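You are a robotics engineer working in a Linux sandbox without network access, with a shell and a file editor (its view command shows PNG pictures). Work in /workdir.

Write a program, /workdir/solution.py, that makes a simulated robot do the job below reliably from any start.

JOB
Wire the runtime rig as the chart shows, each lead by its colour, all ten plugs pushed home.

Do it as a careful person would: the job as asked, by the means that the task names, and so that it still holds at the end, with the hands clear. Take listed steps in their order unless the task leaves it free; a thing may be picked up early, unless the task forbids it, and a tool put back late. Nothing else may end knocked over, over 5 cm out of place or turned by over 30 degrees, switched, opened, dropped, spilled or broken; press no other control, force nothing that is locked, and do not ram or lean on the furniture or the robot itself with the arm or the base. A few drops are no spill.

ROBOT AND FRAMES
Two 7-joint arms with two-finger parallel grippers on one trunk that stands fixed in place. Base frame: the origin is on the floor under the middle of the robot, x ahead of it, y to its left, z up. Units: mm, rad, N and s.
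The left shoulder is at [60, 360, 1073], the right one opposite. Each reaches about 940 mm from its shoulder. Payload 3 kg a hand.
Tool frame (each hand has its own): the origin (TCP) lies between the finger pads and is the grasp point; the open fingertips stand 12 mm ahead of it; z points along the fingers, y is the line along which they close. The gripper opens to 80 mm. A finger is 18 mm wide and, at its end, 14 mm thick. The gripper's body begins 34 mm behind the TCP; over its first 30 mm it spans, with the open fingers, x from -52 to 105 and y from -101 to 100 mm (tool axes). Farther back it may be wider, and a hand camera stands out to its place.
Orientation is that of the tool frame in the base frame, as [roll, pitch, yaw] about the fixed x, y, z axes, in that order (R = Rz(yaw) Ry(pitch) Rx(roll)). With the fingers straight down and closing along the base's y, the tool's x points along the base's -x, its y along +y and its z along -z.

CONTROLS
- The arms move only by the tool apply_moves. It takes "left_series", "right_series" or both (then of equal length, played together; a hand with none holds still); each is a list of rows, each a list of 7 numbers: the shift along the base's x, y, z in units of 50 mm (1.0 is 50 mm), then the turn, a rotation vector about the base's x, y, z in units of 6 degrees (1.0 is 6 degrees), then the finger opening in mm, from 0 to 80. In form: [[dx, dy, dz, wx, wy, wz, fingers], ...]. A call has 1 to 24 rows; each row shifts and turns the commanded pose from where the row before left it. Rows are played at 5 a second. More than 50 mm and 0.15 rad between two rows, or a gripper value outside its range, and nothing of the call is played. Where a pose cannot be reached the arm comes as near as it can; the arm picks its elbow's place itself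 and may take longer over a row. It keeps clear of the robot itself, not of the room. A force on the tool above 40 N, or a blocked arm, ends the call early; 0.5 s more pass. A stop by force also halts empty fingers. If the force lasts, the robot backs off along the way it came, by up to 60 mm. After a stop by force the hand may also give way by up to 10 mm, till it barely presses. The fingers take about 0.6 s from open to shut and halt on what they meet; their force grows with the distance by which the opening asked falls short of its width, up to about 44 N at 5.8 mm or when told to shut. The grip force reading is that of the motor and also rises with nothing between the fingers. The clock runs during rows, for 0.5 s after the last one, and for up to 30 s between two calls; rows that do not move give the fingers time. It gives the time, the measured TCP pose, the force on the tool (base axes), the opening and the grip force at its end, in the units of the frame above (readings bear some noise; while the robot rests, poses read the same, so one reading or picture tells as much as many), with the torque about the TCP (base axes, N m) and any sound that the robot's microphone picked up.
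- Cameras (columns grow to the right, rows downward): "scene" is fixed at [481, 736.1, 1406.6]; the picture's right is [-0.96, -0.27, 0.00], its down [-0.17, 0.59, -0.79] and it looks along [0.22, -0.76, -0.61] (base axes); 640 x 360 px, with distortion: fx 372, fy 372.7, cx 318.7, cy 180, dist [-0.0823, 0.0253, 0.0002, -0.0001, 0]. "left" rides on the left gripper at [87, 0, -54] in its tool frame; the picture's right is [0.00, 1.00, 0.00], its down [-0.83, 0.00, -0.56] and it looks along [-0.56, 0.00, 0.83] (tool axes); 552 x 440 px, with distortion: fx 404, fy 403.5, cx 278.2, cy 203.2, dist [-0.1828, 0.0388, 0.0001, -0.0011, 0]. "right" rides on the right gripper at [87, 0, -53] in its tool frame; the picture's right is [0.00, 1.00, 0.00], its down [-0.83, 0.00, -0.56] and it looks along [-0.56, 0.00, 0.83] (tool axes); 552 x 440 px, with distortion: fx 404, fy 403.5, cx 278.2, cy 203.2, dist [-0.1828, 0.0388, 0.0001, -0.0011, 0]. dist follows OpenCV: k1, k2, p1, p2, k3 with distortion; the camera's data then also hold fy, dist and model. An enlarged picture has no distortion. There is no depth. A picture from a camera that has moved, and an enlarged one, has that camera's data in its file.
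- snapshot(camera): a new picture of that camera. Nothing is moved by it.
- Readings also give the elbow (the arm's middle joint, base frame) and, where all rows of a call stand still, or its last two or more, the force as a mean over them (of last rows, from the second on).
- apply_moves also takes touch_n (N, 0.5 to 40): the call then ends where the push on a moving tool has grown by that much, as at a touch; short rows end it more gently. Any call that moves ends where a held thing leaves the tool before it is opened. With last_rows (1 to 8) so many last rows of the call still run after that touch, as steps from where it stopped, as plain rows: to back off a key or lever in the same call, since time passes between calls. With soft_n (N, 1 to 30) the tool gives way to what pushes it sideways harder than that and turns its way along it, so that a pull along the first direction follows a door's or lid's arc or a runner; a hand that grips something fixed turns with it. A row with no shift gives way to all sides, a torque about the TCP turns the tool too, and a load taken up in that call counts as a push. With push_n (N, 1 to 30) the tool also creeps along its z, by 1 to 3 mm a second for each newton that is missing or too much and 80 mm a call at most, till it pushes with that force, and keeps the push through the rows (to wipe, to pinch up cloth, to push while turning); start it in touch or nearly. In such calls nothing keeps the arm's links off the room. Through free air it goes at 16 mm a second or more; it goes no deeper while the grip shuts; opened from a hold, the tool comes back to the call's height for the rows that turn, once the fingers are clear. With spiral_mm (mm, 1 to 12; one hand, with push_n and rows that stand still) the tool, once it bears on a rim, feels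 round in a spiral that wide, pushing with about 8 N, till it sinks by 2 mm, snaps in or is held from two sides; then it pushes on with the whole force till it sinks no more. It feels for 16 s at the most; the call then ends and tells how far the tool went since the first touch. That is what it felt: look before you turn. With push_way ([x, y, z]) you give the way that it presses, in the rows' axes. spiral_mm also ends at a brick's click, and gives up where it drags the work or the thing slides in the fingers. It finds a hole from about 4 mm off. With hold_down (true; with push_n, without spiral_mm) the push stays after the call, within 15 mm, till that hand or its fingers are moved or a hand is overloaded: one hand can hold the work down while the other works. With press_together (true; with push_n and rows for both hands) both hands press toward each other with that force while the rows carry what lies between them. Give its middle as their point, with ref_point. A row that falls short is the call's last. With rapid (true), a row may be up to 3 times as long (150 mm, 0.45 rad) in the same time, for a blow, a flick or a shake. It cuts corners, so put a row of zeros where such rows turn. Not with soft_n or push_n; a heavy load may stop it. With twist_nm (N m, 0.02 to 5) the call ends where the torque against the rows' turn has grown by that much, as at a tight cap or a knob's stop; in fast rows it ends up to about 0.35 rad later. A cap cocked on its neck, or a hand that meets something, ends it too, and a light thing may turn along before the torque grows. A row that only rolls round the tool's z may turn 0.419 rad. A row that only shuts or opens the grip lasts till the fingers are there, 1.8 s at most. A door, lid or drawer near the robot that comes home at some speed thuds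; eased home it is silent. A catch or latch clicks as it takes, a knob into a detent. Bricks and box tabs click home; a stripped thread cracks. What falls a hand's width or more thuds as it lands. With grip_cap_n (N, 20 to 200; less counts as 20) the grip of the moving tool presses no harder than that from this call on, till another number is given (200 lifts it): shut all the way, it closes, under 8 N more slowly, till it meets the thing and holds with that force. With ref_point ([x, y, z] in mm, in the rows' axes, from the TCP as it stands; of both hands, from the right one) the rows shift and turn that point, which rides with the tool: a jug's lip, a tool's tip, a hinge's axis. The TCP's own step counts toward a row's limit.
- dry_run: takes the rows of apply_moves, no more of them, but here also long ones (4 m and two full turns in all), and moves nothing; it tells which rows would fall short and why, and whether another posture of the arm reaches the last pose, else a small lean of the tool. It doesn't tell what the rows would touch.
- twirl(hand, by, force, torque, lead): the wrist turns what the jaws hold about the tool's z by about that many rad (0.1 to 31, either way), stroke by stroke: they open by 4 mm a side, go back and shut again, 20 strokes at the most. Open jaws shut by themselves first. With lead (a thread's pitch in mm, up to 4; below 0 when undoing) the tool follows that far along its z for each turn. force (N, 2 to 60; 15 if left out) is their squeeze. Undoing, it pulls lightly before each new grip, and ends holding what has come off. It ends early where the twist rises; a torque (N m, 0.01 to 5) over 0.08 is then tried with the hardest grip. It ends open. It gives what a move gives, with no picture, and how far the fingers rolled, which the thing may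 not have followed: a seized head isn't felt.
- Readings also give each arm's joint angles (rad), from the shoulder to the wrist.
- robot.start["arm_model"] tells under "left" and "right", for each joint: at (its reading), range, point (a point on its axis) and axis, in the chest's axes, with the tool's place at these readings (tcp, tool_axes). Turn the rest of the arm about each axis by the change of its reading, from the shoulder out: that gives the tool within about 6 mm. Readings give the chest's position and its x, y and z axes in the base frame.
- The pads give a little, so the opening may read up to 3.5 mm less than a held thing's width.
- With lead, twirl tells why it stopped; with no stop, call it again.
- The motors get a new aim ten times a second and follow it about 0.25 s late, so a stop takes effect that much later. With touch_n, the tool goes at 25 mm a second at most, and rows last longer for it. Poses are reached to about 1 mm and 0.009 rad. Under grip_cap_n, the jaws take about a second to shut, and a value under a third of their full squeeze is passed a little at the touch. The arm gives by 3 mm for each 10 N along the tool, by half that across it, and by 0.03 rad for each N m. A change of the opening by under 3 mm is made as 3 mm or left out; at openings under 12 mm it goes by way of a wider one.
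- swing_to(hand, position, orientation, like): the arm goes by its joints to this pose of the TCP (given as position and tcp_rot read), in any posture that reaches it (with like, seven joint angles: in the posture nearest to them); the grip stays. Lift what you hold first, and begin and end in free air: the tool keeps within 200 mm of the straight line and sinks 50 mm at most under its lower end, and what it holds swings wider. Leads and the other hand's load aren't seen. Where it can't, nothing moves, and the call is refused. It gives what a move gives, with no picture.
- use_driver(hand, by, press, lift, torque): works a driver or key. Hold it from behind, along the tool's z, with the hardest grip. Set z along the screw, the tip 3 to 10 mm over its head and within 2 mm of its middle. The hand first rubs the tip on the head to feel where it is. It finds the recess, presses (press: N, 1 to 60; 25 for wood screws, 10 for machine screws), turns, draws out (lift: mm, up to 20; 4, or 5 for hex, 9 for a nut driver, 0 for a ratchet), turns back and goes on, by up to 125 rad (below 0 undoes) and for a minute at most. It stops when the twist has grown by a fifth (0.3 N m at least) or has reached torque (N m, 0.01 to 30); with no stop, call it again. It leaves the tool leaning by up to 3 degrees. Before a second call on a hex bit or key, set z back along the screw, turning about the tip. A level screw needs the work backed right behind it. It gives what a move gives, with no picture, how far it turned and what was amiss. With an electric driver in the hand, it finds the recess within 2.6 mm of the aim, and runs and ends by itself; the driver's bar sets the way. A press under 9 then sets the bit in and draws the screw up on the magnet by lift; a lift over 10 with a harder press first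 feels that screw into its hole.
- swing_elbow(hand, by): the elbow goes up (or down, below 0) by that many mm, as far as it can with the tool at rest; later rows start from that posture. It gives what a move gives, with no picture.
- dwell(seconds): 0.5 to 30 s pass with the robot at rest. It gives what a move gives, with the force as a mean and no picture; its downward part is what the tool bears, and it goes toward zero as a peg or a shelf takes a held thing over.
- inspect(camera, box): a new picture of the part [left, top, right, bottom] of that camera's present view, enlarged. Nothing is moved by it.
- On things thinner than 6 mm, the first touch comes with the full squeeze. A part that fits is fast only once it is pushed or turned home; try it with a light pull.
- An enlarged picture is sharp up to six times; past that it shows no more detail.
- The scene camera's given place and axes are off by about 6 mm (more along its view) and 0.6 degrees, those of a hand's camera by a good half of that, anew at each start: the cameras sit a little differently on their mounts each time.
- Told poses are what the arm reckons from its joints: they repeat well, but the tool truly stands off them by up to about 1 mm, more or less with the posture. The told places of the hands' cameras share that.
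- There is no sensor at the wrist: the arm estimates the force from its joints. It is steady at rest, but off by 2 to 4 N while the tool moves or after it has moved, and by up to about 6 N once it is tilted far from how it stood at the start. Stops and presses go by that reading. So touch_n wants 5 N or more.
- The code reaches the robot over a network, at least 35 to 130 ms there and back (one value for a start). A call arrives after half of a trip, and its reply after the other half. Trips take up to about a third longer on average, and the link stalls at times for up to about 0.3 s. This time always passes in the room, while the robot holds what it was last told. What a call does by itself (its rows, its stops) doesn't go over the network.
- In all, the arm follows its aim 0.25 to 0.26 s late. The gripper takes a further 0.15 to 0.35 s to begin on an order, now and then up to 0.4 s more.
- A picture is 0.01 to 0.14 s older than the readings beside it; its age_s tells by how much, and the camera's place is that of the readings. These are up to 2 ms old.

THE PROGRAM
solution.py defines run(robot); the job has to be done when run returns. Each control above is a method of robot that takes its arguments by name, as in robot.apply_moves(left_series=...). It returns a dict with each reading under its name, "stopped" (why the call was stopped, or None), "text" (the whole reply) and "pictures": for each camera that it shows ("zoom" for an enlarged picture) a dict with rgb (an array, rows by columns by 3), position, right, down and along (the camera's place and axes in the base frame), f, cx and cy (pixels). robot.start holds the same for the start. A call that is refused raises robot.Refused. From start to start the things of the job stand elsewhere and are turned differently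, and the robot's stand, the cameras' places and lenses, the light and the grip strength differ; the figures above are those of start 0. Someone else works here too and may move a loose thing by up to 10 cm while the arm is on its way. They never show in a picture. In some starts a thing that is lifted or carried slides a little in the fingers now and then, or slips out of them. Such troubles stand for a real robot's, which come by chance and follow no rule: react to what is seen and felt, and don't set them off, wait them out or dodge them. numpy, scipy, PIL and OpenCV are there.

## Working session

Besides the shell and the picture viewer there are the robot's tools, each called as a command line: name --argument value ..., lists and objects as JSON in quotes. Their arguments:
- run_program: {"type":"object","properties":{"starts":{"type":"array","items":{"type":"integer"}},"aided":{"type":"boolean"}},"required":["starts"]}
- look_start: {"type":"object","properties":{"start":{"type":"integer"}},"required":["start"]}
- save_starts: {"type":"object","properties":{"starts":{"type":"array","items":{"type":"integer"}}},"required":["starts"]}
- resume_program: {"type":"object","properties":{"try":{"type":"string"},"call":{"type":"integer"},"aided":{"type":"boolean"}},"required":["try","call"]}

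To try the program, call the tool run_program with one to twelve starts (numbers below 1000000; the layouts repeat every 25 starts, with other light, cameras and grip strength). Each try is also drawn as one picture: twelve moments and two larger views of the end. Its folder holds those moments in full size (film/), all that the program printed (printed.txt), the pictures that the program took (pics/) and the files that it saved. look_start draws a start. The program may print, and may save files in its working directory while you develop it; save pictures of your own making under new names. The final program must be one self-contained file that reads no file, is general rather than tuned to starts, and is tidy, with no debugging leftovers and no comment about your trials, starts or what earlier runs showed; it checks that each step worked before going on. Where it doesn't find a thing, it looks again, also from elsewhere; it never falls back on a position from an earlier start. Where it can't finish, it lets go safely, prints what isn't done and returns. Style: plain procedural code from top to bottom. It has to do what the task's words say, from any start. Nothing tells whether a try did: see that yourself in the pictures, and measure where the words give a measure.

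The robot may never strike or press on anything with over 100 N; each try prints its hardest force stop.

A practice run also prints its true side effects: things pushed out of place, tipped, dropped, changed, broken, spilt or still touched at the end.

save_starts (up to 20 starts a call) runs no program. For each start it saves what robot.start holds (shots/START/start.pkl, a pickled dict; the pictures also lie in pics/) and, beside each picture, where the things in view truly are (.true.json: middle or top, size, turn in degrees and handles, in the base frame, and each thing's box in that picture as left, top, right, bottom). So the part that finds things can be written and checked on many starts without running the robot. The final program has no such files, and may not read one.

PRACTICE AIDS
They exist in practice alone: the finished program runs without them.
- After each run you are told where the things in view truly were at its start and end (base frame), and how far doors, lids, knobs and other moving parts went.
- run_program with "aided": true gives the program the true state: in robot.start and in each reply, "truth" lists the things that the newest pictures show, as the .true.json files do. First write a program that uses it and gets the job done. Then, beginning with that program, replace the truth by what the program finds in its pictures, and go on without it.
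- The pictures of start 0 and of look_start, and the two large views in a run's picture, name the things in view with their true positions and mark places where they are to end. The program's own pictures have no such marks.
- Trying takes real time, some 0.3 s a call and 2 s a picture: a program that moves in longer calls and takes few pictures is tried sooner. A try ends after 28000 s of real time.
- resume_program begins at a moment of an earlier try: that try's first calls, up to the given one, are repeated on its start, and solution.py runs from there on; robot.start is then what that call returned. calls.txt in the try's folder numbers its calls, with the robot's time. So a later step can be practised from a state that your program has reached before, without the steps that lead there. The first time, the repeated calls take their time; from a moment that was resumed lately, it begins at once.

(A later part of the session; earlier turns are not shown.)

```bash
cd /workdir && cat src/0_head.py src/c_box.py
```

```text
"""Wire the runtime rig as its chart shows: five leads, ten plugs, each pushed home.

The hands' cameras find the instruments and the loose plugs. Each plug is taken by its body, carried to its socket
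and pushed in until it snaps; one that lies badly is first carried, tugged or raked to a free spot. At the end every
plug is looked at once more, and pressed home or plugged in again if need be.
"""
import cv2
import numpy as np
from scipy.optimize import least_squares, minimize
from scipy.spatial.transform import Rotation

# Lengths are in mm, angles in rad, forces in N.
UP = np.array([0.0, 0.0, 1.0])
TABLE_Z = 740.0
SOCKET_Z = TABLE_Z + 42.0
LABEL_HEIGHT = 55.5
BENCH_DEPTH = 265.0
# In the tool frame: a hand's camera, and the outer front corner of a shut finger's pad.
CAMERA_MOUNT = np.array([87.0, 0.0, -54.0])
PAD_CORNER = np.array([9.0, 9.0, 9.2])

# The chart: each lead's two sockets, the left one first.
WIRING = {
    "red": (("supply", "OUT +"), ("driver", "IN +")),
    "black": (("supply", "OUT -"), ("driver", "IN -")),
    "yellow": (("driver", "LED OUT"), ("sphere", "LED")),
    "green": (("sphere", "LUX"), ("logger", "CH 1")),
    "white": (("sphere", "TEMP"), ("logger", "CH 2")),
}

# Instruments: size (width, depth, height), colours, the title's width, and for each socket
# its place to the right of the face's middle, its kind and its label's width.
BOXES = {
    "supply": dict(size=(125, 170, 110), paint=(100, 103, 110), ink=(190, 190, 185), title=86, display=True,
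                   sockets={"OUT -": (-28, "black", 37), "OUT +": (28, "red", 40)}),
    "driver": dict(size=(165, 120, 95), paint=(50, 50, 51), ink=(190, 190, 185), title=95, display=False,
                   sockets={"IN +": (-54, "red", 26), "IN -": (0, "black", 22), "LED OUT": (54, "barrel", 42)}),
    "sphere": dict(size=(165, 160, 95), paint=(180, 180, 175), ink=(15, 15, 15), title=113, display=False,
                   sockets={"LED": (-54, "barrel", 28), "LUX": (0, "jack", 28), "TEMP": (54, "jack", 39)}),
    "logger": dict(size=(125, 120, 110), paint=(30, 62, 125), ink=(190, 190, 185), title=66, display=True,
                   sockets={"CH 1": (-28, "jack", 31), "CH 2": (28, "jack", 31)}),
}
# Sockets as rings from the outside in: (radius, colour).
SOCKET_RINGS = {
    "red": ((9.5, (150, 50, 45)), (3.15, (130, 130, 130)), (2.55, (45, 45, 45))),
    "black": ((9.5, (45, 45, 45)), (3.15, (130, 130, 130)), (2.55, (45, 45, 45))),
    "barrel": ((9.5, (140, 140, 140)), (3.4, (45, 45, 45))),
    "jack": ((9.5, (140, 140, 140)), (2.4, (45, 45, 45))),
}

# Plugs: a round body with a tapered boot behind it; (body radius, pin radius, pin length).
BODY = 30.0
BOOT = 12.0
PLUGS = {"red": (6.0, 2.0, 14.0), "black": (6.0, 2.0, 14.0), "yellow": (6.0, 2.75, 8.0),
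         "green": (5.5, 1.75, 12.0), "white": (5.5, 1.75, 12.0)}
# Colours as the logarithm of their ratio to the bench top's colour.
TINTS = {"red": (0.15, -0.8, -0.9), "black": (-0.92, -0.92, -0.92), "yellow": (0.32, 0.13, -0.98),
         "green": (-0.85, -0.1, -0.6), "white": (0.28, 0.28, 0.27),
         "bench": (0.0, 0.0, 0.0), "shadow": (-0.35, -0.35, -0.35)}

# The instruments on each hand's side.
HANDS = {"left": ("supply", "driver"), "right": ("sphere", "logger")}

# How well a picture has to match for a thing to count as found.
FAINT_LIKENESS = 0.36
PLUG_LIKENESS = 0.52
CLEAR_LIKENESS = 0.63
FACE_LIKENESS = 0.75
LETTERING_LIKENESS = 0.68
SOCKET_LIKENESS = 0.65
PAD_LIKENESS = 0.85
SEATED_LIKENESS = 0.6

# Handling the plugs.
TILT = np.radians(44)
OPENING = 26.0
HOVER = 55.0
CARRY_Z = 815.0
STAND_OFF = 40.0
HARD_PUSH = 19.0
CABLE_REACH = 275.0
# A plugged lead is taut round the fingers when their distances from its two boots add up to this.
LOOP_SPAN = 243.0
# The stretch of bench in front of a socket that its lead hangs over: (length, half width).
LANE = (115.0, 32.0)
# How far an instrument can slide before the riser behind it holds it.
BOX_SLIDE = 42.0
# Where to feel for a socket's hole, one after the other: (to the left, up).
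PROBES = ((0, 0), (0, -3), (0, 3), (0, -6), (3, 0), (-3, 0),
          (2.5, -4), (-2.5, -4), (2.5, 3), (-2.5, 3), (0, 6), (0, -9))
# What the choice of a grip reckons for moving a plug first, and for the risk of catching another lead.
SHIFT_COST = 10.0
CATCH_COST = 40.0

# The arms' easy postures, and what the arms have to keep off.
LOW_POSTURE = np.array([-0.4, 0.9, 0.8, 2.05, -1.9, 0.65, -1.35])
HIGH_POSTURE = np.array([-0.2, -0.1, 0.5, 2.55, -1.5, 0.4, -1.4])
LEAST_DEXTERITY = 0.12
ELBOW_LENGTH = 120.0
ELBOW_RADIUS = 53.0
WRIST_RADIUS = 85.0
DOME_RADIUS = 60.0
WALL_FROM_RIG = 542.0


# ---------------------------------------------------------------- instruments and sockets
# An instrument's pose is (x, y, yaw): the middle of its face and the way into it.

def face_frame(pose):
    """The foot of the face's middle and the direction to the right along the face."""
    return np.array([pose[0], pose[1], TABLE_Z]), heading(pose[2] - np.pi / 2)


def socket_point(pose, name, label):
    foot, right = face_frame(pose)
    return foot + right * BOXES[name]["sockets"][label][0] + UP * (SOCKET_Z - TABLE_Z)


def face_template(name, columns, heights):
    """How the face looks from straight ahead, with lettering as plain bars."""
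    box = BOXES[name]
    u, v = np.meshgrid(columns, heights)
    paint, ink = np.array(box["paint"], np.float32), np.array(box["ink"], np.float32)
    soft = abs(columns[1] - columns[0])
    image = np.tile(paint, u.shape + (1,))

    def draw(inside, colour):
        image[:] += np.clip(inside / soft + 0.5, 0, 1)[..., None] * (np.array(colour, np.float32) - image)

    def bar(middle, width, low, high, colour):
        draw(np.minimum(width / 2 - abs(u - middle), np.minimum(v - low, high - v)), colour)

    lettering = 0.55 * paint + 0.45 * ink
    bar(0, box["title"], box["size"][2] - 17, box["size"][2] - 6, lettering)
    if box["display"]:
        bar(0, 87, 71.5, 88, (18, 30, 20))
    for place, kind, label_width in box["sockets"].values():
        bar(place, label_width, LABEL_HEIGHT, LABEL_HEIGHT + 10, lettering)
        for radius, colour in SOCKET_RINGS[kind]:
            draw(radius - np.hypot(u - place, v - (SOCKET_Z - TABLE_Z)), colour)
    return image


def unshaded(image):
    """An image's pattern without its lighting: each column less its mean and its slope."""
    image = np.log(cv2.GaussianBlur(image, (0, 0), 1.0) + 20)
    ramp = np.linspace(-1, 1, len(image), dtype=np.float32)[:, None, None]
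    return image - image.mean(axis=0) - ramp * (image * ramp).sum(axis=0) / (ramp ** 2).sum()


def fit_face(view, name, guesses, lowest, reach=0):
    """The pose at which a face, from that height up, fits a picture best, and how well.

    The fit starts from the best of the guesses, each of which may be off sideways by reach.
    """
    width, _, height = BOXES[name]["size"]
    span, heights = np.arange(3 - width / 2, width / 2 - 2, 1.5), np.arange(height - 4, lowest, -1.5)
    template, units = unshaded(face_template(name, span, heights)), np.array([1, 1, 0.02])

    def scores(pose, steps):
        columns = span[0] + 1.5 * np.arange(-steps, len(span) + steps)
        return likeness(unshaded(sample(view, plane_grid(*face_frame(pose), UP, columns, heights))[0]), template)[0]

    steps = int(reach / 1.5)
    table = np.array([scores(guess, steps) for guess in guesses])
    row, column = np.unravel_index(np.argmax(table), table.shape)
    first = (guesses[row] + face_frame(guesses[row])[1] * 1.5 * (column - steps)) / units
    fit = minimize(lambda trial: -scores(trial * units, 0)[0], first, method="Nelder-Mead",
                   options=dict(initial_simplex=first + 2 * np.eye(4, 3), xatol=0.1, fatol=1e-3))
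    return fit.x * units, -fit.fun


def find_faces(view, names):
    """Search a picture for the instruments' faces; gives the poses of those that it shows."""
    heights = np.arange(106, 20, -2.0)
    columns = np.arange(-340, 340, 2.0)
    spans = {n: np.arange(-BOXES[n]["size"][0] / 2 + 3, BOXES[n]["size"][0] / 2 - 2, 2.0) for n in names}
    rows = {n: heights < BOXES[n]["size"][2] - 3 for n in names}
    templates = {n: unshaded(face_template(n, spans[n], heights[rows[n]])) for n in names}
    best = {n: (0.0, None) for n in names}
    for yaw in np.radians(np.arange(-24, 25, 8)):
        for x in np.arange(560, 920, 3.0):
            foot, right = face_frame((x, view["origin"][1], yaw))
            strip, seen = sample(view, plane_grid(foot, right, UP, columns, heights))
            for n in names:
                width = len(spans[n])
                scores = likeness(unshaded(strip[rows[n]]), templates[n])[0]
                scores *= seen[-1, :1 - width] & seen[-1, width - 1:]
                k = int(np.argmax(scores))
                if scores[k] > best[n][0]:
                    middle = foot + right * (columns[k] - spans[n][0])
                    best[n] = (float(scores[k]), np.array([middle[0], middle[1], yaw]))

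    faces = {n: fit_face(view, n, [pose], 20) for n, (score, pose) in best.items() if score > 0}
    log("faces", faces)  #D
    return {n: pose for n, (pose, score) in faces.items() if score > FACE_LIKENESS}


def find_socket(view, pose, name, label, reach):
    """A socket's middle, sought within reach of where the pose puts it, or None."""
    place, kind, _ = BOXES[name]["sockets"][label]
    disc_shows = np.linalg.norm(np.subtract(SOCKET_RINGS[kind][0][1], BOXES[name]["paint"])) > 30
    step, half, rise = 0.25, 11.0 if disc_shows else 6.0, 5.0
    span, columns, rows = [np.arange(-half - more, half + more + step / 2, step) for more in (0, reach, rise)]
    template = cv2.GaussianBlur(face_template(name, place + span, SOCKET_Z - TABLE_Z - span), (0, 0), 1.5)
    right = face_frame(pose)[1]
    best, point = SOCKET_LIKENESS, None
    for depth in np.arange(-reach, reach + 0.1, 3.0):
        middle = socket_point(pose, name, label) + heading(pose[2]) * depth
        patch, seen = sample(view, plane_grid(middle, right, -UP, columns, rows))
        scores = likeness(cv2.GaussianBlur(patch, (0, 0), 1.0), template)
        row, column, score = peak(scores)
        i, j = int(row), int(column)
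        if score > best and 0 < i < scores.shape[0] - 1 and 0 < j < scores.shape[1] - 1 \
                and seen[i:i + len(span), j:j + len(span)].all():
            ray = middle + right * (column * step - reach) - UP * (row * step - rise) - view["origin"]
            best, point = score, view["origin"] + ray * (SOCKET_Z - view["origin"][2]) / ray[2]
    return point


def face_yaw(view, pose, name):
    """An instrument's yaw, from the direction in which its foot makes the sharpest line on the bench."""
    half = BOXES[name]["size"][0] / 2 - 8
    span, depths = np.arange(-half, half), np.arange(-14, 14, 0.25)
    yaws, sharpness = pose[2] + np.radians(np.arange(-6, 6.1, 0.25)), []
    for yaw in yaws:
        foot, right = face_frame((pose[0], pose[1], yaw))
        strip, seen = sample(view, plane_grid(foot, right, heading(yaw), span, depths))
        steps = np.diff(np.log(strip + 5), axis=0)[:, seen.all(axis=0)]
        sharpness.append((steps.mean(axis=1) ** 2).sum() if steps.shape[1] > 40 else 0.0)
    index = int(np.argmax(sharpness))
    return yaws[index] if 0 < index < len(yaws) - 1 else pose[2]


def sight_sockets(cell, view, name, reach):
    """The open sockets of an instrument that a picture shows: {label: point}."""
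    pose = cell["boxes"][name]
    points = {label: find_socket(view, pose, name, label, reach) for label in BOXES[name]["sockets"]
              if (name, label) not in cell["plugged"] and shows(view, socket_point(pose, name, label))}
    return {label: point for label, point in points.items() if point is not None}


def follow_box(cell, view, name):
    """Bring an instrument's pose up to date, as pushes make it slide; gives the sockets seen."""
    points = sight_sockets(cell, view, name, 18)
    if points:
        pose = cell["boxes"][name]
        pose = np.r_[pose[:2], face_yaw(view, pose, name)]
        shift = np.median([point - socket_point(pose, name, label) for label, point in points.items()], axis=0)
        cell["boxes"][name] = pose + shift * [1, 1, 0]
    return points


def follow_lettering(cell, view, name):
    """Bring an instrument's pose up to date by its lettering, first sought nearby; tells whether that was found."""
    last = cell["boxes"][name]
    for reach, turns, least in ((0, 3, LETTERING_LIKENESS), (60, 10, FACE_LIKENESS)):
        guesses = [last + heading(last[2]) * depth + UP * 0.05 * turned
                   for depth in np.arange(-BOX_SLIDE - reach / 2, BOX_SLIDE) for turned in range(-turns, turns + 1)]
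        pose, score = fit_face(view, name, guesses, LABEL_HEIGHT - 5, reach)
        log("lettering", name, pose * [1, 1, 57.3], round(score, 2), true_box(name))  #D
        if score > least:
            cell["boxes"][name] = pose
            return True
    return False


def sight_pads(view):
    """Sightings of the corners at which the fingers' dark pads end, against the lighter fingers and bench."""
    pos, rot = view["tool"]
    step, reach, sightings = 0.25, 10, []
    outward, ahead = np.arange(-8 - reach, 3 + reach, step), np.arange(-10 - reach, 4 + reach, step)
    margin = slice(int(reach / step), -int(reach / step))
    outside = np.maximum(*np.meshgrid(outward[margin], ahead[margin]))
    template = np.dstack([np.clip(outside + 0.5, 0, 1)] * 3).astype(np.float32)
    for side in (-1, 1):
        corner = pos + rot @ ((PAD_CORNER + (0, view["opening"] / 2, 0)) * (1, side, 1))
        patch = sample(view, plane_grid(corner, side * rot[:, 1], rot[:, 2], outward, ahead))[0]
        row, column, score = peak(likeness(np.log(patch + 10), template))
        seen = corner + rot @ (0, side * (column * step - reach), row * step - reach)
        log("pad", view["hand"], side, round(score, 2), (seen - corner) @ rot)  #D
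        if score > PAD_LIKENESS:
            sightings.append(dict(view=view, point=corner, pixel=project(view, seen)))
    return sightings


def calibrate(cell, sightings):
    """Fit the instruments' poses and the cameras' mounts to sightings of sockets and pads; gives the misfits."""
    first = np.concatenate([cell["boxes"][name] for name in BOXES] + [np.zeros(6) for _ in HANDS])
    spread = np.array([15, 15, 0.03] * len(BOXES) + [4, 4, 7, 0.008, 0.008, 0.008] * len(HANDS))

    def unpack(values):
        poses, fixes = np.split(values, [3 * len(BOXES)])
        return dict(zip(BOXES, poses.reshape(-1, 3))), dict(zip(HANDS, fixes.reshape(-1, 6)))

    def misfit(steps):
        poses, fixes = unpack(first + steps * spread)
        points = [s["point"] if "point" in s else socket_point(poses[s["name"]], s["name"], s["label"])
                  for s in sightings]
        return np.concatenate([project(corrected(s["view"], fixes[s["view"]["hand"]]), point) - s["pixel"]
                               for s, point in zip(sightings, points)] + [0.7 * steps])

    fit = least_squares(misfit, np.zeros(len(first)), loss="soft_l1", f_scale=1.5)
    cell["boxes"], cell["fix"] = unpack(first + fit.x * spread)
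    return np.abs(fit.fun[:2 * len(sightings)]).reshape(-1, 2).max(axis=1)
```

```bash
cd /workdir && cat src/g_insert.py src/h_main.py; python3 km2.py 3 0.9 036_start310 433:socket 462:socket 499:socket 400:socket 2>&1 | tail -3; grep -n "socket" runs/036_start310/log.txt | head -30 | cut -c1-170
```

```text
# ---------------------------------------------------------------- plugging in

def edge(profile, places, low, high):
    """Where between low and high a line of colours changes most."""
    smooth = cv2.GaussianBlur(profile[None], (0, 0), 1.0)[0]
    change = np.linalg.norm(np.gradient(smooth, axis=0), axis=1) * ((places > low) & (places < high))
    return np.interp(peak(change[None])[1], np.arange(len(places)), places)


def measure_shoulder(cell, view, colour, grip):
    """Where the held plug's shoulder lies from the TCP: ahead, to the left, up."""
    radius, pin_radius, _ = PLUGS[colour]
    pos, rot = view["tool"]
    frame = rot @ grip_axes(0, grip["tilt"]).T
    base = pos + frame[:, 2] * expected_shoulder(colour, grip)[2]
    zoom = look(cell, grip["hand"], (view, corners(base, frame, (8, 42), (-16, 16), (0,))))
    along, across = np.arange(10, 38, 0.05), np.arange(-10, 10, 0.05)
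    patch = sample(zoom, plane_grid(base, frame[:, 1], frame[:, 0], across, along))[0]
    strips = (abs(across) > pin_radius + 0.9) & (abs(across) < radius - 0.9)
    ahead = edge(patch[:, strips].mean(axis=1), along, 12, 36)
    profile = patch[(along > max(ahead - 6, 16.5)) & (along < max(ahead - 0.8, 17))].mean(axis=0)
    right, left = edge(profile, across, -radius - 2, -radius + 1.5), edge(profile, across, radius - 1.5, radius + 2)
    apparent = base + frame[:, 0] * ahead + frame[:, 1] * (left + right) / 2
    log("shoulder", (apparent - pos) @ frame, "true", [np.r_[(np.r_[p[:3]] + heading(np.radians(p[3])) * (21 - PLUGS[colour][2] / 2) - pos) @ frame, p[3] - np.degrees(np.arctan2(frame[1, 0], frame[0, 0])), p[4] - 90] for p in true_plugs(colour, True) if np.linalg.norm(p[:3] - pos) < 35])  #D
    keep("hand", view=zoom, colour=colour, grip=grip)  #D
    return (apparent - pos) @ frame


def push_home(cell, hand, mouth, way, slack, entered):
    """Push in short steps until the plug snaps in or stops; gives whether it snapped, and the depth past the mouth.

    A plug jams when it is pushed askew. So the hand gives way to side loads, keeps to the line through the mouth once
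    the pin has entered, and wiggles where it stalls. A light push may go far, as an instrument slides up to the riser;
    a hard one goes by slack at most, as the plug may be sliding in the fingers.
    """
    idle = np.array(cell["now"][hand + "_force"])
    steer, wiggle, force, depth, stalls = np.zeros(3), np.zeros(3), 0.0, (tool_pose(cell, hand)[0] - mouth) @ way, 0
    for _ in range(70):
        pos, rot = cell["aim"][hand]
        glide(cell, hand, pos + way * np.interp(force, (17, 22, 30, 36), (2, 1, 0.7, -0.7)) + steer, rot, 0)
        at, load = tool_pose(cell, hand)[0] - mouth, cell["now"][hand + "_force"] - idle
        gain, depth, force = at @ way - depth, at @ way, -load @ way
        aside, drift, entered = load + force * way, at - depth * way - wiggle, entered or depth > 2.5
        steer = 0.15 * (aside - aside.clip(-4, 4)) - 0.5 * (drift - drift.clip(-1, 1)) * entered
        slack -= gain * (force > HARD_PUSH)
        if entered and force > HARD_PUSH and gain < 0.6:
            stalls += 1
            last, wiggle = wiggle, turn(way, 1.1 * (stalls - 1)) @ UP * min(1.5 + 0.2 * stalls, 3.5)
            steer += wiggle - last
        log(f"   push {depth:.1f} F {force:.1f}", load, at, "snap" in cell["now"]["text"], bool(cell["now"]["stopped"]), stalls)  #D
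        on_rim = not entered and depth < 0.8 and force > (8.5 if gain < 0.3 else 17)
        if "snap" in cell["now"]["text"]:
            return True, depth
        if cell["now"]["stopped"] or on_rim or slack < 0 or stalls > 24 or depth > BOX_SLIDE:
            break
    return False, depth


def rear_end(cell, view, socket):
    """The middle of the rear end of a plug's body at its socket, or None if the picture shows no plug there."""
    colour, yaw, step = cell["plugged"][socket], cell["boxes"][socket[0]][2], 0.25
    point, frame = socket_place(cell, socket), turn(UP, yaw)
    along, across = np.arange(-60, -2, step), np.arange(-15, 15, step)
    patch = sample(view, plane_grid(point, frame[:, 0], frame[:, 1], along, across))[0]
    inside = plug_outline(colour, *np.meshgrid(np.arange(-26, -5, step), np.arange(-9, 9, step)))
    template = np.exp(np.clip(inside + 0.5, 0, 1)[..., None] * TINTS[colour]).astype(np.float32)
    row, column, score = peak(likeness(patch, template))
    aside, rough = row * step - 6, along[int(column)] + 11
    flanks = abs(abs(across - aside) - PLUGS[colour][0] + 1.1) < 0.6
    ahead = edge(patch[flanks].mean(axis=0), along, rough - 4, rough + 9)
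    log("seated", socket, round(score, 2), round(-BODY - ahead, 1), round(aside, 1))  #D
    return point + frame @ (ahead, aside, 0) if score > SEATED_LIKENESS else None


def press_home(cell, socket):
    """Take a plug that sticks in its socket by the boot, set it straight and push its body home from behind."""
    yaw, point = cell["boxes"][socket[0]][2], socket_place(cell, socket)
    hand, way, rot = nearer_hand(point[1]), heading(yaw), grip_axes(yaw)
    log("PRESS", socket)  #D
    set_fingers(cell, hand, 50)
    if not make_room(cell, hand) or not travel(cell, hand, point - way * 50 + UP * 50, rot):
        return
    view = look(cell, hand)
    keep("press", view=view, cell=cell, socket=socket)  #D
    rear = rear_end(cell, view, socket)
    if rear is None:
        return
    pos = rear - way * 18 + UP * 2.4
    on_axis = point + way * ((pos - point) @ way) + UP * 2.4
    glide(cell, hand, pos + UP * 40, rot, 20, rest=3)
    if glide(cell, hand, pos, rot, 20, stride=5, touch_n=12):
        set_fingers(cell, hand, 0)
        log("boot", cell["now"][hand + "_gripper_width"], cell["now"][hand + "_force"])  #D
        if push_home(cell, hand, on_axis, way, 16, entered=True)[0]:
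            cell["stuck"].discard(socket)
        else:
            glide(cell, hand, tool_pose(cell, hand)[0], rot, 0)
    let_go(cell, hand)


def insert(cell, colour, socket, grip):
    """Carry the held plug to its socket and push it in; gives "home", "stuck" (part way), "snagged" or None."""
    hand, pin = grip["hand"], PLUGS[colour][2]
    name, label = socket
    yaw = cell["boxes"][name][2]
    home, rot = home_pose(socket_place(cell, socket), yaw, grip, expected_shoulder(colour, grip))
    before = home - heading(yaw) * (pin + STAND_OFF)
    if not travel(cell, hand, np.r_[before[:2], CARRY_Z], rot, held_points(grip)):
        return None
    if not glide(cell, hand, before, rot, 0, stride=15) or not holds(cell, grip):
        log("LOST", cell["now"][hand + "_gripper_width"], cell["now"]["stopped"])  #D
        return None
    view = look(cell, hand)
    keep("socket", view=view, socket=socket, cell=cell, grip=grip, colour=colour)  #D
    if snagged(view, colour, grip):
        log("SNAGGED")  #D
        return "snagged"
    shoulder = measure_shoulder(cell, view, colour, grip)
    point = follow_box(cell, view, name).get(label)
    log("socket", socket, point, cell["boxes"][name] * [1, 1, 57.3], true_box(name), "force", cell["now"][hand + "_force"])  #D
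    if point is None or shoulder[0] < 17.5:
        return None
    yaw = cell["boxes"][name][2]
    way, (home, rot) = heading(yaw), home_pose(point, yaw, grip, shoulder)
    mouth = home - way * pin
    for aside, rise in PROBES:
        start = mouth + turn(UP, yaw) @ (-5, aside, rise)
        start = start + _D.get("bias", lambda: 0)()  #D
        glide(cell, hand, start, rot, 0, stride=12)
        glide(cell, hand, 2 * start - tool_pose(cell, hand)[0], rot, 0)
        snapped, depth = push_home(cell, hand, mouth, way, min(shoulder[0] - 12, 11), entered=False)
        if snapped or depth > 3:
            return "home" if snapped else "stuck"
        log("RIM", aside, rise)  #D
        glide(cell, hand, start + way * (min(depth, 0) + 1), rot, 0)
    log("NO ENTRY")  #D
    glide(cell, hand, before, rot, 0, stride=8)
    return None


def review(cell, name):
    """Look at an instrument's plugs and see to those that are not home; tells whether all of them were."""
    view = relocate(cell, name, 100)
    if view is None:
        return False
    keep("final", view=view, cell=cell, name=name)  #D
    way = heading(cell["boxes"][name][2])
    rears = {socket: rear_end(cell, view, socket) for socket in cell["plugged"] if socket[0] == name}
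    missing = [socket for socket, rear in rears.items() if rear is None]
    loose = [socket for socket, rear in rears.items()
             if rear is not None and (socket in cell["stuck"] or (socket_place(cell, socket) - rear) @ way > BODY + 3)]
    view = relocate(cell, name, 50) if missing else None
    if view is not None:
        log("MISSING", missing)  #D
        for socket in missing:
            if find_socket(view, cell["boxes"][name], *socket, 9) is not None:
                del cell["plugged"][socket]
                cell["stuck"].discard(socket)
    for socket in loose:
        press_home(cell, socket)
    return not missing and not loose


# ---------------------------------------------------------------- the job

def nearest_socket(cell, plug):
    sockets = open_sockets(cell, plug["colour"])
    return min(sockets, key=lambda socket: abs(socket_place(cell, socket)[1] - plug["pose"][1]))


def pairings(cell, colour, plugs):
    """Which plug goes to which socket, with a cost for how much that disturbs the lead's other end if done first."""
    sockets = open_sockets(cell, colour)
    if len(plugs) == 1:
        return [(0.0, plugs[0], nearest_socket(cell, plugs[0]))]
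    ahead = sum(heading(plug["pose"][2]) for plug in plugs) + 0.5 * heading(rig_yaw(cell))
    across = np.array([-ahead[1], ahead[0]]) / np.linalg.norm(ahead)
    left, right = sorted(plugs, key=lambda plug: -plug["pose"][:2] @ across)
    spreads = ((socket_place(cell, sockets[0])[:2] - right["pose"][:2]) @ across,
               (left["pose"][:2] - socket_place(cell, sockets[1])[:2]) @ across)
    costs = [max(spread - 80, 3 * (80 - spread)) for spread in spreads]
    first, second = [(left, sockets[0]), (right, sockets[1])][::1 if costs[0] < costs[1] else -1]
    return [(0.0, *first), (min(1 + abs(costs[0] - costs[1]) / 30, 12), *second)]


def note_miss(cell, grip):
    log("MISS")  #D
    cell["misses"].append(dict(grip, place=grasp_pose(grip["pose"], grip)[0][:2]))


def plan_move(cell, plug, socket):
    """The cheapest grip that brings a plug to a better place, or None."""
    shift = plan_shift(cell, plug, free_spots(cell, plug, socket))
    drag = plan_drag(cell, plug) if shift is None or shift["cost"] > 5 else None
    return min(filter(None, (shift, drag)), key=lambda grip: grip["cost"], default=None)


def drag_plug(cell, plug, grip):
    """Tug or rake a plug along the bench; where something holds the hand, go back a little before rising."""
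    hand = grip["hand"]
    log("DRAG", plug["colour"], show([plug]), show(grip))  #D
    if close_on(cell, dict(plug, pose=grip["pose"]), grip) and holds(cell, grip):
        pos, rot = cell["aim"][hand]
        glide(cell, hand, pos + grip["pull"] + UP * (0.5 + 0.2 * grip["opening"]), rot, 0, stride=5, touch_n=8)
        log("dragged", tool_pose(cell, hand)[0] - pos, bool(cell["now"]["stopped"]))  #D
        if cell["now"]["stopped"]:
            gone = cell["aim"][hand][0] - pos
            glide(cell, hand, pos + gone * max(0, 1 - 20 / max(np.linalg.norm(gone), 1)), rot, 0, stride=5)
        keep("dragged", view=look(cell, hand))  #D
    let_go(cell, hand)
    note_miss(cell, grip)


def shift_plug(cell, plug, grip):
    """Carry a plug to a free spot."""
    log("SHIFT", plug["colour"], show([plug]), show(grip))  #D
    hand, plug = grip["hand"], look_closely(cell, plug, grip)
    closer = plug and plan_shift(cell, plug, grip["spots"], [hand])
    log("replan", show(closer))  #D
    if not closer or not take(cell, plug, closer, closer["aim"][0][2] + HOVER):
        note_miss(cell, closer or grip)
        return
    pos, rot = closer["aim"]
    if not travel(cell, hand, pos + UP * HOVER, rot, held_points(closer)):
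        note_miss(cell, closer)
    lay_down(cell, closer)


def plug_in(cell, plug, socket, grip):
    """Take a plug and push it home."""
    hand, colour, plug = grip["hand"], plug["colour"], look_closely(cell, plug, grip)
    closer = plug and plan_grip(cell, plug, socket, [hand])
    log("replan", show(closer))  #D
    if not closer or not take(cell, plug, closer, CARRY_Z):
        note_miss(cell, closer or grip)
        return
    raised = cell["aim"][hand]
    outcome = insert(cell, colour, socket, closer)
    if outcome == "snagged":
        travel(cell, hand, *raised, held_points(closer))
    if outcome in (None, "snagged"):
        lay_down(cell, closer, 20 if outcome else 0)
        note_miss(cell, closer)
        return
    let_go(cell, hand)
    log("left", cell["now"][hand + "_force"])  #D
    cell["plugged"][socket] = colour
    if outcome == "stuck":
        cell["stuck"].add(socket)
        review(cell, socket[0])
    log("PLUGGED", colour, socket, cell["now"]["time"])  #D


def move_plug(cell, plug, grip):
    if "pull" in grip:
        drag_plug(cell, plug, grip)
    else:
        shift_plug(cell, plug, grip)


def passes_mate(plug, grip, plugs):
    """Whether this grip would carry a plug past its lead's other end, which twists the lead."""
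    return "aim" in grip and any((mate["pose"][1] - plug["pose"][1]) * (mate["pose"][1] - grip["aim"][0][1]) < 0
                                 for mate in plugs if mate["colour"] == plug["colour"])


def clear_lanes(cell, colour, waiting):
    """Move other leads' plugs away from where this lead will hang over them.

    Gives the colour of a lead that would be twisted by that, unless it is one of those waiting; else None.
    """
    sockets = open_sockets(cell, colour)
    y = np.mean([socket_place(cell, socket)[1] for socket in sockets])
    for _ in range(3):
        views = panorama(cell, y, 40)
        if not views:
            break
        bench = bench_map(cell, *views)
        keep("lanes", view=views[0], more=views[1:], colour=colour, cell=cell)  #D
        others = [other for other in WIRING
                  if other != colour and open_sockets(cell, other) and bench[other].sum() > 200]
        plugs = [plug for other in others for plug in clearly_seen(find_plugs(bench, other)[:2])]
        plug = min((plug for plug in plugs if in_lane(cell, plug["pose"], sockets)),
                   key=lambda found: misses_at(cell, found["pose"], 16), default=None)
        grip = plug and plan_move(cell, plug, nearest_socket(cell, plug))
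        if grip is None:
            break
        if plug["colour"] not in waiting and passes_mate(plug, grip, plugs):
            log("FIRST", plug["colour"])  #D
            return plug["colour"]
        move_plug(cell, plug, grip)
    return None


def work_on(cell, colour):
    """Plug in one end of a lead, or first lay it out for that; tells whether either could be tried."""
    checkpoint(cell)  #D
    plugs = seek(cell, colour)
    least, choice = np.inf, None
    for cost, plug, socket in pairings(cell, colour, plugs) if plugs else ():
        grip = plan_grip(cell, plug, socket) if cost < least else None
        log("plan", colour, socket, round(cost, 1), show([plug]), show(grip))  #D
        if grip and cost + grip["cost"] < least:
            least, choice = cost + grip["cost"], (plug, socket, grip)
        grip = plan_move(cell, plug, socket) if cost + SHIFT_COST < least else None
        if grip and cost + SHIFT_COST + grip["cost"] < least:
            least, choice = cost + SHIFT_COST + grip["cost"], (plug, None, grip)
    if choice is None:
        return False
    plug, socket, grip = choice
    cell["last_seen"][colour] = np.mean([other["pose"][1] for other in plugs if other is not plug] or [plug["pose"][1]])
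    if socket is None:
        move_plug(cell, plug, grip)
    else:
        plug_in(cell, plug, socket, grip)
    return True


def wire(cell, colour, waiting=()):
    """Plug in a lead's loose ends; a lead that is in its way and cannot be laid aside goes first."""
    checkpoint(cell)  #D
    blocker = clear_lanes(cell, colour, waiting)
    if blocker:
        wire(cell, blocker, (*waiting, colour))
        clear_lanes(cell, colour, WIRING)
    for _ in range(10):
        if not open_sockets(cell, colour) or not work_on(cell, colour):
            break


def run(robot):
    cell = new_cell(robot)
    cell = restore(cell)  #D
    if not cell["boxes"] and not survey(cell):
        print("Nothing is wired: the instruments were not found.")
        return
    if not cell["plugged"]:  #D
        steady_boxes(cell)  #D
    steady_boxes(cell)  #F
    for _ in range(4):
        for colour in ("red", "black", "yellow", "white", "green"):
            if open_sockets(cell, colour):
                wire(cell, colour)
        checkpoint(cell)  #D
        unsure = [name for name in reversed(BOXES) if not review(cell, name)]
        if not unsure and len(cell["plugged"]) == 2 * len(WIRING):
            break
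    for hand in HANDS:
        park(cell, hand)
    for colour in WIRING:
        for name, label in open_sockets(cell, colour):
            print(f"Not done: the {colour} lead is not plugged into {label} on the {name}.")
    for name in unsure:
        print(f"Not sure: a plug on the {name} did not look fully home.")


66:[94] socket ('driver', 'IN +') [690.6 172.2 782. ] [690.4 118.3 -0.1] [] force [-0.3, -0.7, 0.3]
99:[137] socket ('supply', 'OUT +') [690.2 255.2 782. ] [690.2 283.  -0.1] [] force [-1.1, -0.8, 0.6]
126:[176] socket ('driver', 'IN -') [690.6 118.3 782. ] [690.8 118.3 -0.1] [] force [-1.3, 0.8, 0.7]
153:[217] socket ('supply', 'OUT -') [690.1 310.7 782. ] [690.1 282.7 -0.1] [] force [-2.3, 0.2, 0.6]
179:[257] socket ('driver', 'LED OUT') [690.9 64.5 782. ] [691. 118.5 -0.1] [] force [-1.0, -0.6, 0.6]
202:[291] socket ('sphere', 'LED') [689.3 -13.7 782. ] [689.1 -67.4 -0.2] [] force [-0.1, 2.5, 0.1]
232:[352] socket ('logger', 'CH 2') [ 689.3 -260.4 782. ] [ 689.4 -232.5  -0.1] [] force [-1.2, 2.5, 0.4]
258:[392] socket ('sphere', 'TEMP') [ 689.2 -121.5 782. ] [689.4 -67.6 -0.2] [] force [-0.4, 2.1, 0.0]
283:[433] socket ('sphere', 'LUX') None [689.7 -68.2 -0.2] [] force [1.5, 1.6, -0.4]
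296:[462] socket ('sphere', 'LUX') None [689.7 -68.2 -0.2] [] force [0.1, 2.5, 0.5]
310:[499] socket ('sphere', 'LUX') None [690. -67.6  0. ] [] force [0.4, 2.6, -0.8]
324:[537] socket ('sphere', 'LUX') None [689.9 -68.4 -0.2] [] force [-1.0, 2.5, 0.4]
349:[609] socket ('sphere', 'LUX') None [689.8 -68.  0. ] [] force [-0.5, 2.4, 0.0]
374:[675] socket ('sphere', 'LUX') None [689.7 -68.3 -0.2] [] force [-0.3, 2.5, -0.2]
398:[742] socket ('sphere', 'LUX') None [689.8 -67.9  0. ] [] force [-1.2, 1.1, -0.3]
434:[806] socket ('sphere', 'LUX') None [689.8 -68.6 -0.3] [] force [0.3, 2.0, -0.7]
457:[851] socket ('logger', 'CH 1') [ 690.3 -204.6 782. ] [ 690.4 -232.6  0.1] [] force [-1.2, 1.4, 0.2]
483:[887] socket ('sphere', 'LUX') None [689.4 -67.6 -0. ] [] force [0.5, 0.8, -0.6]
512:[949] socket ('sphere', 'LUX') None [689.3 -67.2 -0. ] [] force [-0.7, 1.6, -0.1]
532:[989] socket ('sphere', 'LUX') None [689.6 -67.6 -0. ] [] force [-0.4, 1.0, -0.8]
611:[1147] socket ('sphere', 'LUX') None [689.5 -67.5  0. ] [] force [-0.2, 1.0, -0.4]
632:[1191] socket ('sphere', 'LUX') None [689.1 -67.7 -0.2] [] force [-0.5, 1.9, 0.7]
686:[1290] socket ('sphere', 'LUX') None [689.7 -67.6 -0.2] [] force [1.0, 2.0, -1.1]
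741:[1409] socket ('sphere', 'LUX') None [689.2 -67.9 -0.2] [] force [1.5, 1.4, 0.1]
```

View /workdir/tmp/a.png

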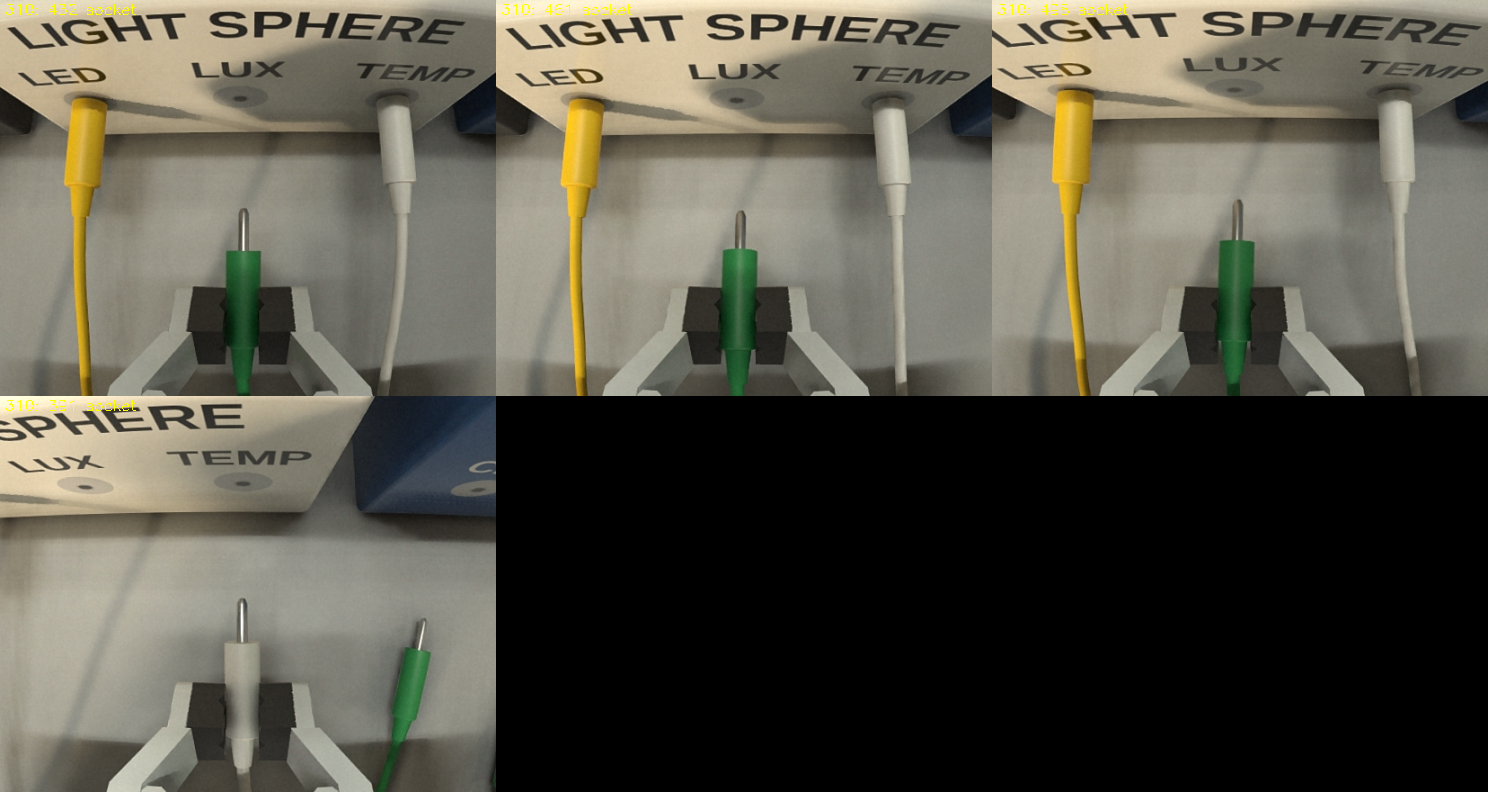

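```bash
cd /workdir && cat dev.py km2.py; cat src/b_cam.py
```

```text
import glob,json,pickle,time,os
for _f in sorted(glob.glob('/workdir/src/*.py')): exec(compile(open(_f).read(),_f,'exec'))
def load(s): return pickle.load(open(f'/workdir/shots/{s}/start.pkl','rb'))
def save(n,im): cv2.imwrite(n,np.ascontiguousarray(np.clip(im,0,255).astype(np.uint8)[:,:,::-1]))
def truth_start(s):
    T={}
    for c in ['scene','left','right']:
        for t in json.load(open(f'/workdir/shots/{s}/pics/000_{c}.true.json'))['things']: T[(t['name'],tuple(t['centre']))]=t
    return list(T.values())
BN={'bench supply':'supply','driver box':'driver','light sphere':'sphere','runtime logger':'logger'}
def true_face(t):
    y=np.radians(t['yaw']+90); return np.r_[(np.array(t['centre'])-heading(y)*t['size'][1]/2)[:2],y]
np.set_printoptions(precision=2,suppress=True,linewidth=200)
def surveys():
    for f in sorted(glob.glob('/workdir/runs/*/survey.pkl'),key=lambda f:(f.split('/')[-2][:3],int(f.split('start')[1].split('/')[0]))):
        yield f.split('/')[-2],pickle.load(open(f,'rb'))
def picture(path):
    p=json.load(open(path+'.json')); p={k:(np.array(v) if isinstance(v,list) else v) for k,v in p.items()}
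    p['rgb']=cv2.imread(path+'.png')[:,:,::-1].copy(); return p
def hand_view(path,opening=40,fix=np.zeros(6)):
    v=corrected(picture(path),fix)
    cam=np.array([[0,1,0],[-.83,0,-.56],[-.56,0,.83]]).T
    u,_,w=np.linalg.svd(np.stack([v['right'],v['down'],v['along']],1)@np.linalg.inv(cam)); rot=u@w
    return dict(v,tool=(v['position']-rot@np.array([87,0,-54]),rot),opening=opening)
SC=[]
def kept(pattern,tag):
    for f in sorted(glob.glob(f'/workdir/runs/{pattern}/kept.pkl')):
        for k in pickle.load(open(f,'rb')):
            if k['tag']==tag and 'view' in k and k['view']['rgb'].ndim<3:
                k['view']['rgb']=cv2.imdecode(k['view']['rgb'],1); k['run']=f.split('/')[-2]; yield k
def log(*a): pass
def keep(*a,**k): pass
# km2.py COLS SCALE RUN:call[:tag] ... -> montage (nearest kept view) in tmp/a.png
import sys; from dev import *
cols,scale=int(sys.argv[1]),float(sys.argv[2]); ims=[]; KK={}; run=None
for a in sys.argv[3:]:
    if 'start' in a: run=a; KK[run]=pickle.load(open(f'/workdir/runs/{run}/kept.pkl','rb')); continue
    c,_,tag=a.partition(':')
    k=min((k for k in KK[run] if not tag or k['tag']==tag),key=lambda k:abs(k['call']-int(c)))
    im=cv2.resize(cv2.imdecode(k['view']['rgb'],1),(int(552*scale),int(440*scale)),interpolation=cv2.INTER_AREA)
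    cv2.putText(im,f"{run.split('start')[1]}: {k['call']} {k['tag']}",(4,14),0,.5,(255,255,0),1); ims.append(im)
while len(ims)%cols: ims.append(ims[0]*0)
save('/workdir/tmp/a.png',np.vstack([np.hstack(ims[i:i+cols]) for i in range(0,len(ims),cols)]))
# ---------------------------------------------------------------- cameras

def corrected(picture, fix):
    """The picture's camera, shifted and turned on its mount by fix (six numbers, in its own axes)."""
    axes = np.stack([picture["right"], picture["down"], picture["along"]], axis=1)
    return dict(picture, origin=picture["position"] + axes @ fix[:3],
                axes=axes @ Rotation.from_rotvec(fix[3:]).as_matrix())


def project(view, points):
    """Pixels of points in the base frame."""
    local = (np.asarray(points, float) - view["origin"]) @ view["axes"]
    depth = np.maximum(local[..., 2], 1.0)
    x, y = local[..., 0] / depth, local[..., 1] / depth
    if "dist" in view:
        k1, k2, p1, p2, k3 = view["dist"]
        r = np.minimum(x * x + y * y, 1.6)
        scale = 1 + r * (k1 + r * (k2 + r * k3))
        x, y = (x * scale + 2 * p1 * x * y + p2 * (r + 2 * x * x),
                y * scale + p1 * (r + 2 * y * y) + 2 * p2 * x * y)
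    return np.stack([view["f"] * x + view["cx"], view.get("fy", view["f"]) * y + view["cy"]], axis=-1)


def shows(view, point):
    pixel = project(view, point)
    return bool((pixel > 0).all() and (pixel < view["rgb"].shape[1::-1]).all())


def sample(view, points):
    """The picture's colours at a grid of points, and which of them it shows."""
    pixels = project(view, points).astype(np.float32)
    rows, columns = view["rgb"].shape[:2]
    seen = (pixels > 0).all(-1) & (pixels[..., 0] < columns - 1) & (pixels[..., 1] < rows - 1)
    colours = cv2.remap(view["rgb"], pixels[..., 0], pixels[..., 1], cv2.INTER_LINEAR,
                        borderMode=cv2.BORDER_REPLICATE)
    return colours.astype(np.float32), seen


def plane_grid(origin, across, down, columns, rows):
    return origin + np.asarray(columns)[None, :, None] * across + np.asarray(rows)[:, None, None] * down


def disc(size):
    return cv2.getStructuringElement(cv2.MORPH_ELLIPSE, (size, size))


def grown(mask, size):
    return cv2.dilate(mask.astype(np.uint8), np.ones((size, size)))


def cleaned(mask, size):
    """A mask without its parts that are thinner than size."""
    return cv2.morphologyEx(mask.astype(np.uint8), cv2.MORPH_OPEN, np.ones((size, size)))


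def likeness(image, template):
    """Correlation of a colour template with the image at every offset, each less its mean colour."""
    rows, columns = template.shape[:2]
    template = template - template.mean(axis=(0, 1))
    product = sum(cv2.matchTemplate(*pair, cv2.TM_CCORR) for pair in zip(cv2.split(image), cv2.split(template)))
    sums, squares = [table[rows:, columns:] - table[:-rows, columns:]
                     - table[rows:, :-columns] + table[:-rows, :-columns]
                     for table in cv2.integral2(image, sdepth=cv2.CV_64F)]
    variance = (squares - sums ** 2 / (rows * columns)).sum(axis=-1)
    return product / np.sqrt(np.maximum(variance, 1e-6) * (template ** 2).sum())


def peak(scores):
    """Row and column of the highest score, to a fraction of a cell, and that score."""
    i, j = np.unravel_index(np.argmax(scores), scores.shape)
    place = [float(i), float(j)]
    for axis, (line, k) in enumerate(((scores[:, j], i), (scores[i], j))):
        if 0 < k < len(line) - 1:
            place[axis] += 0.5 * (line[k + 1] - line[k - 1]) / max(2 * line[k] - line[k - 1] - line[k + 1], 1e-9)
    return place[0], place[1], float(scores[i, j])
```

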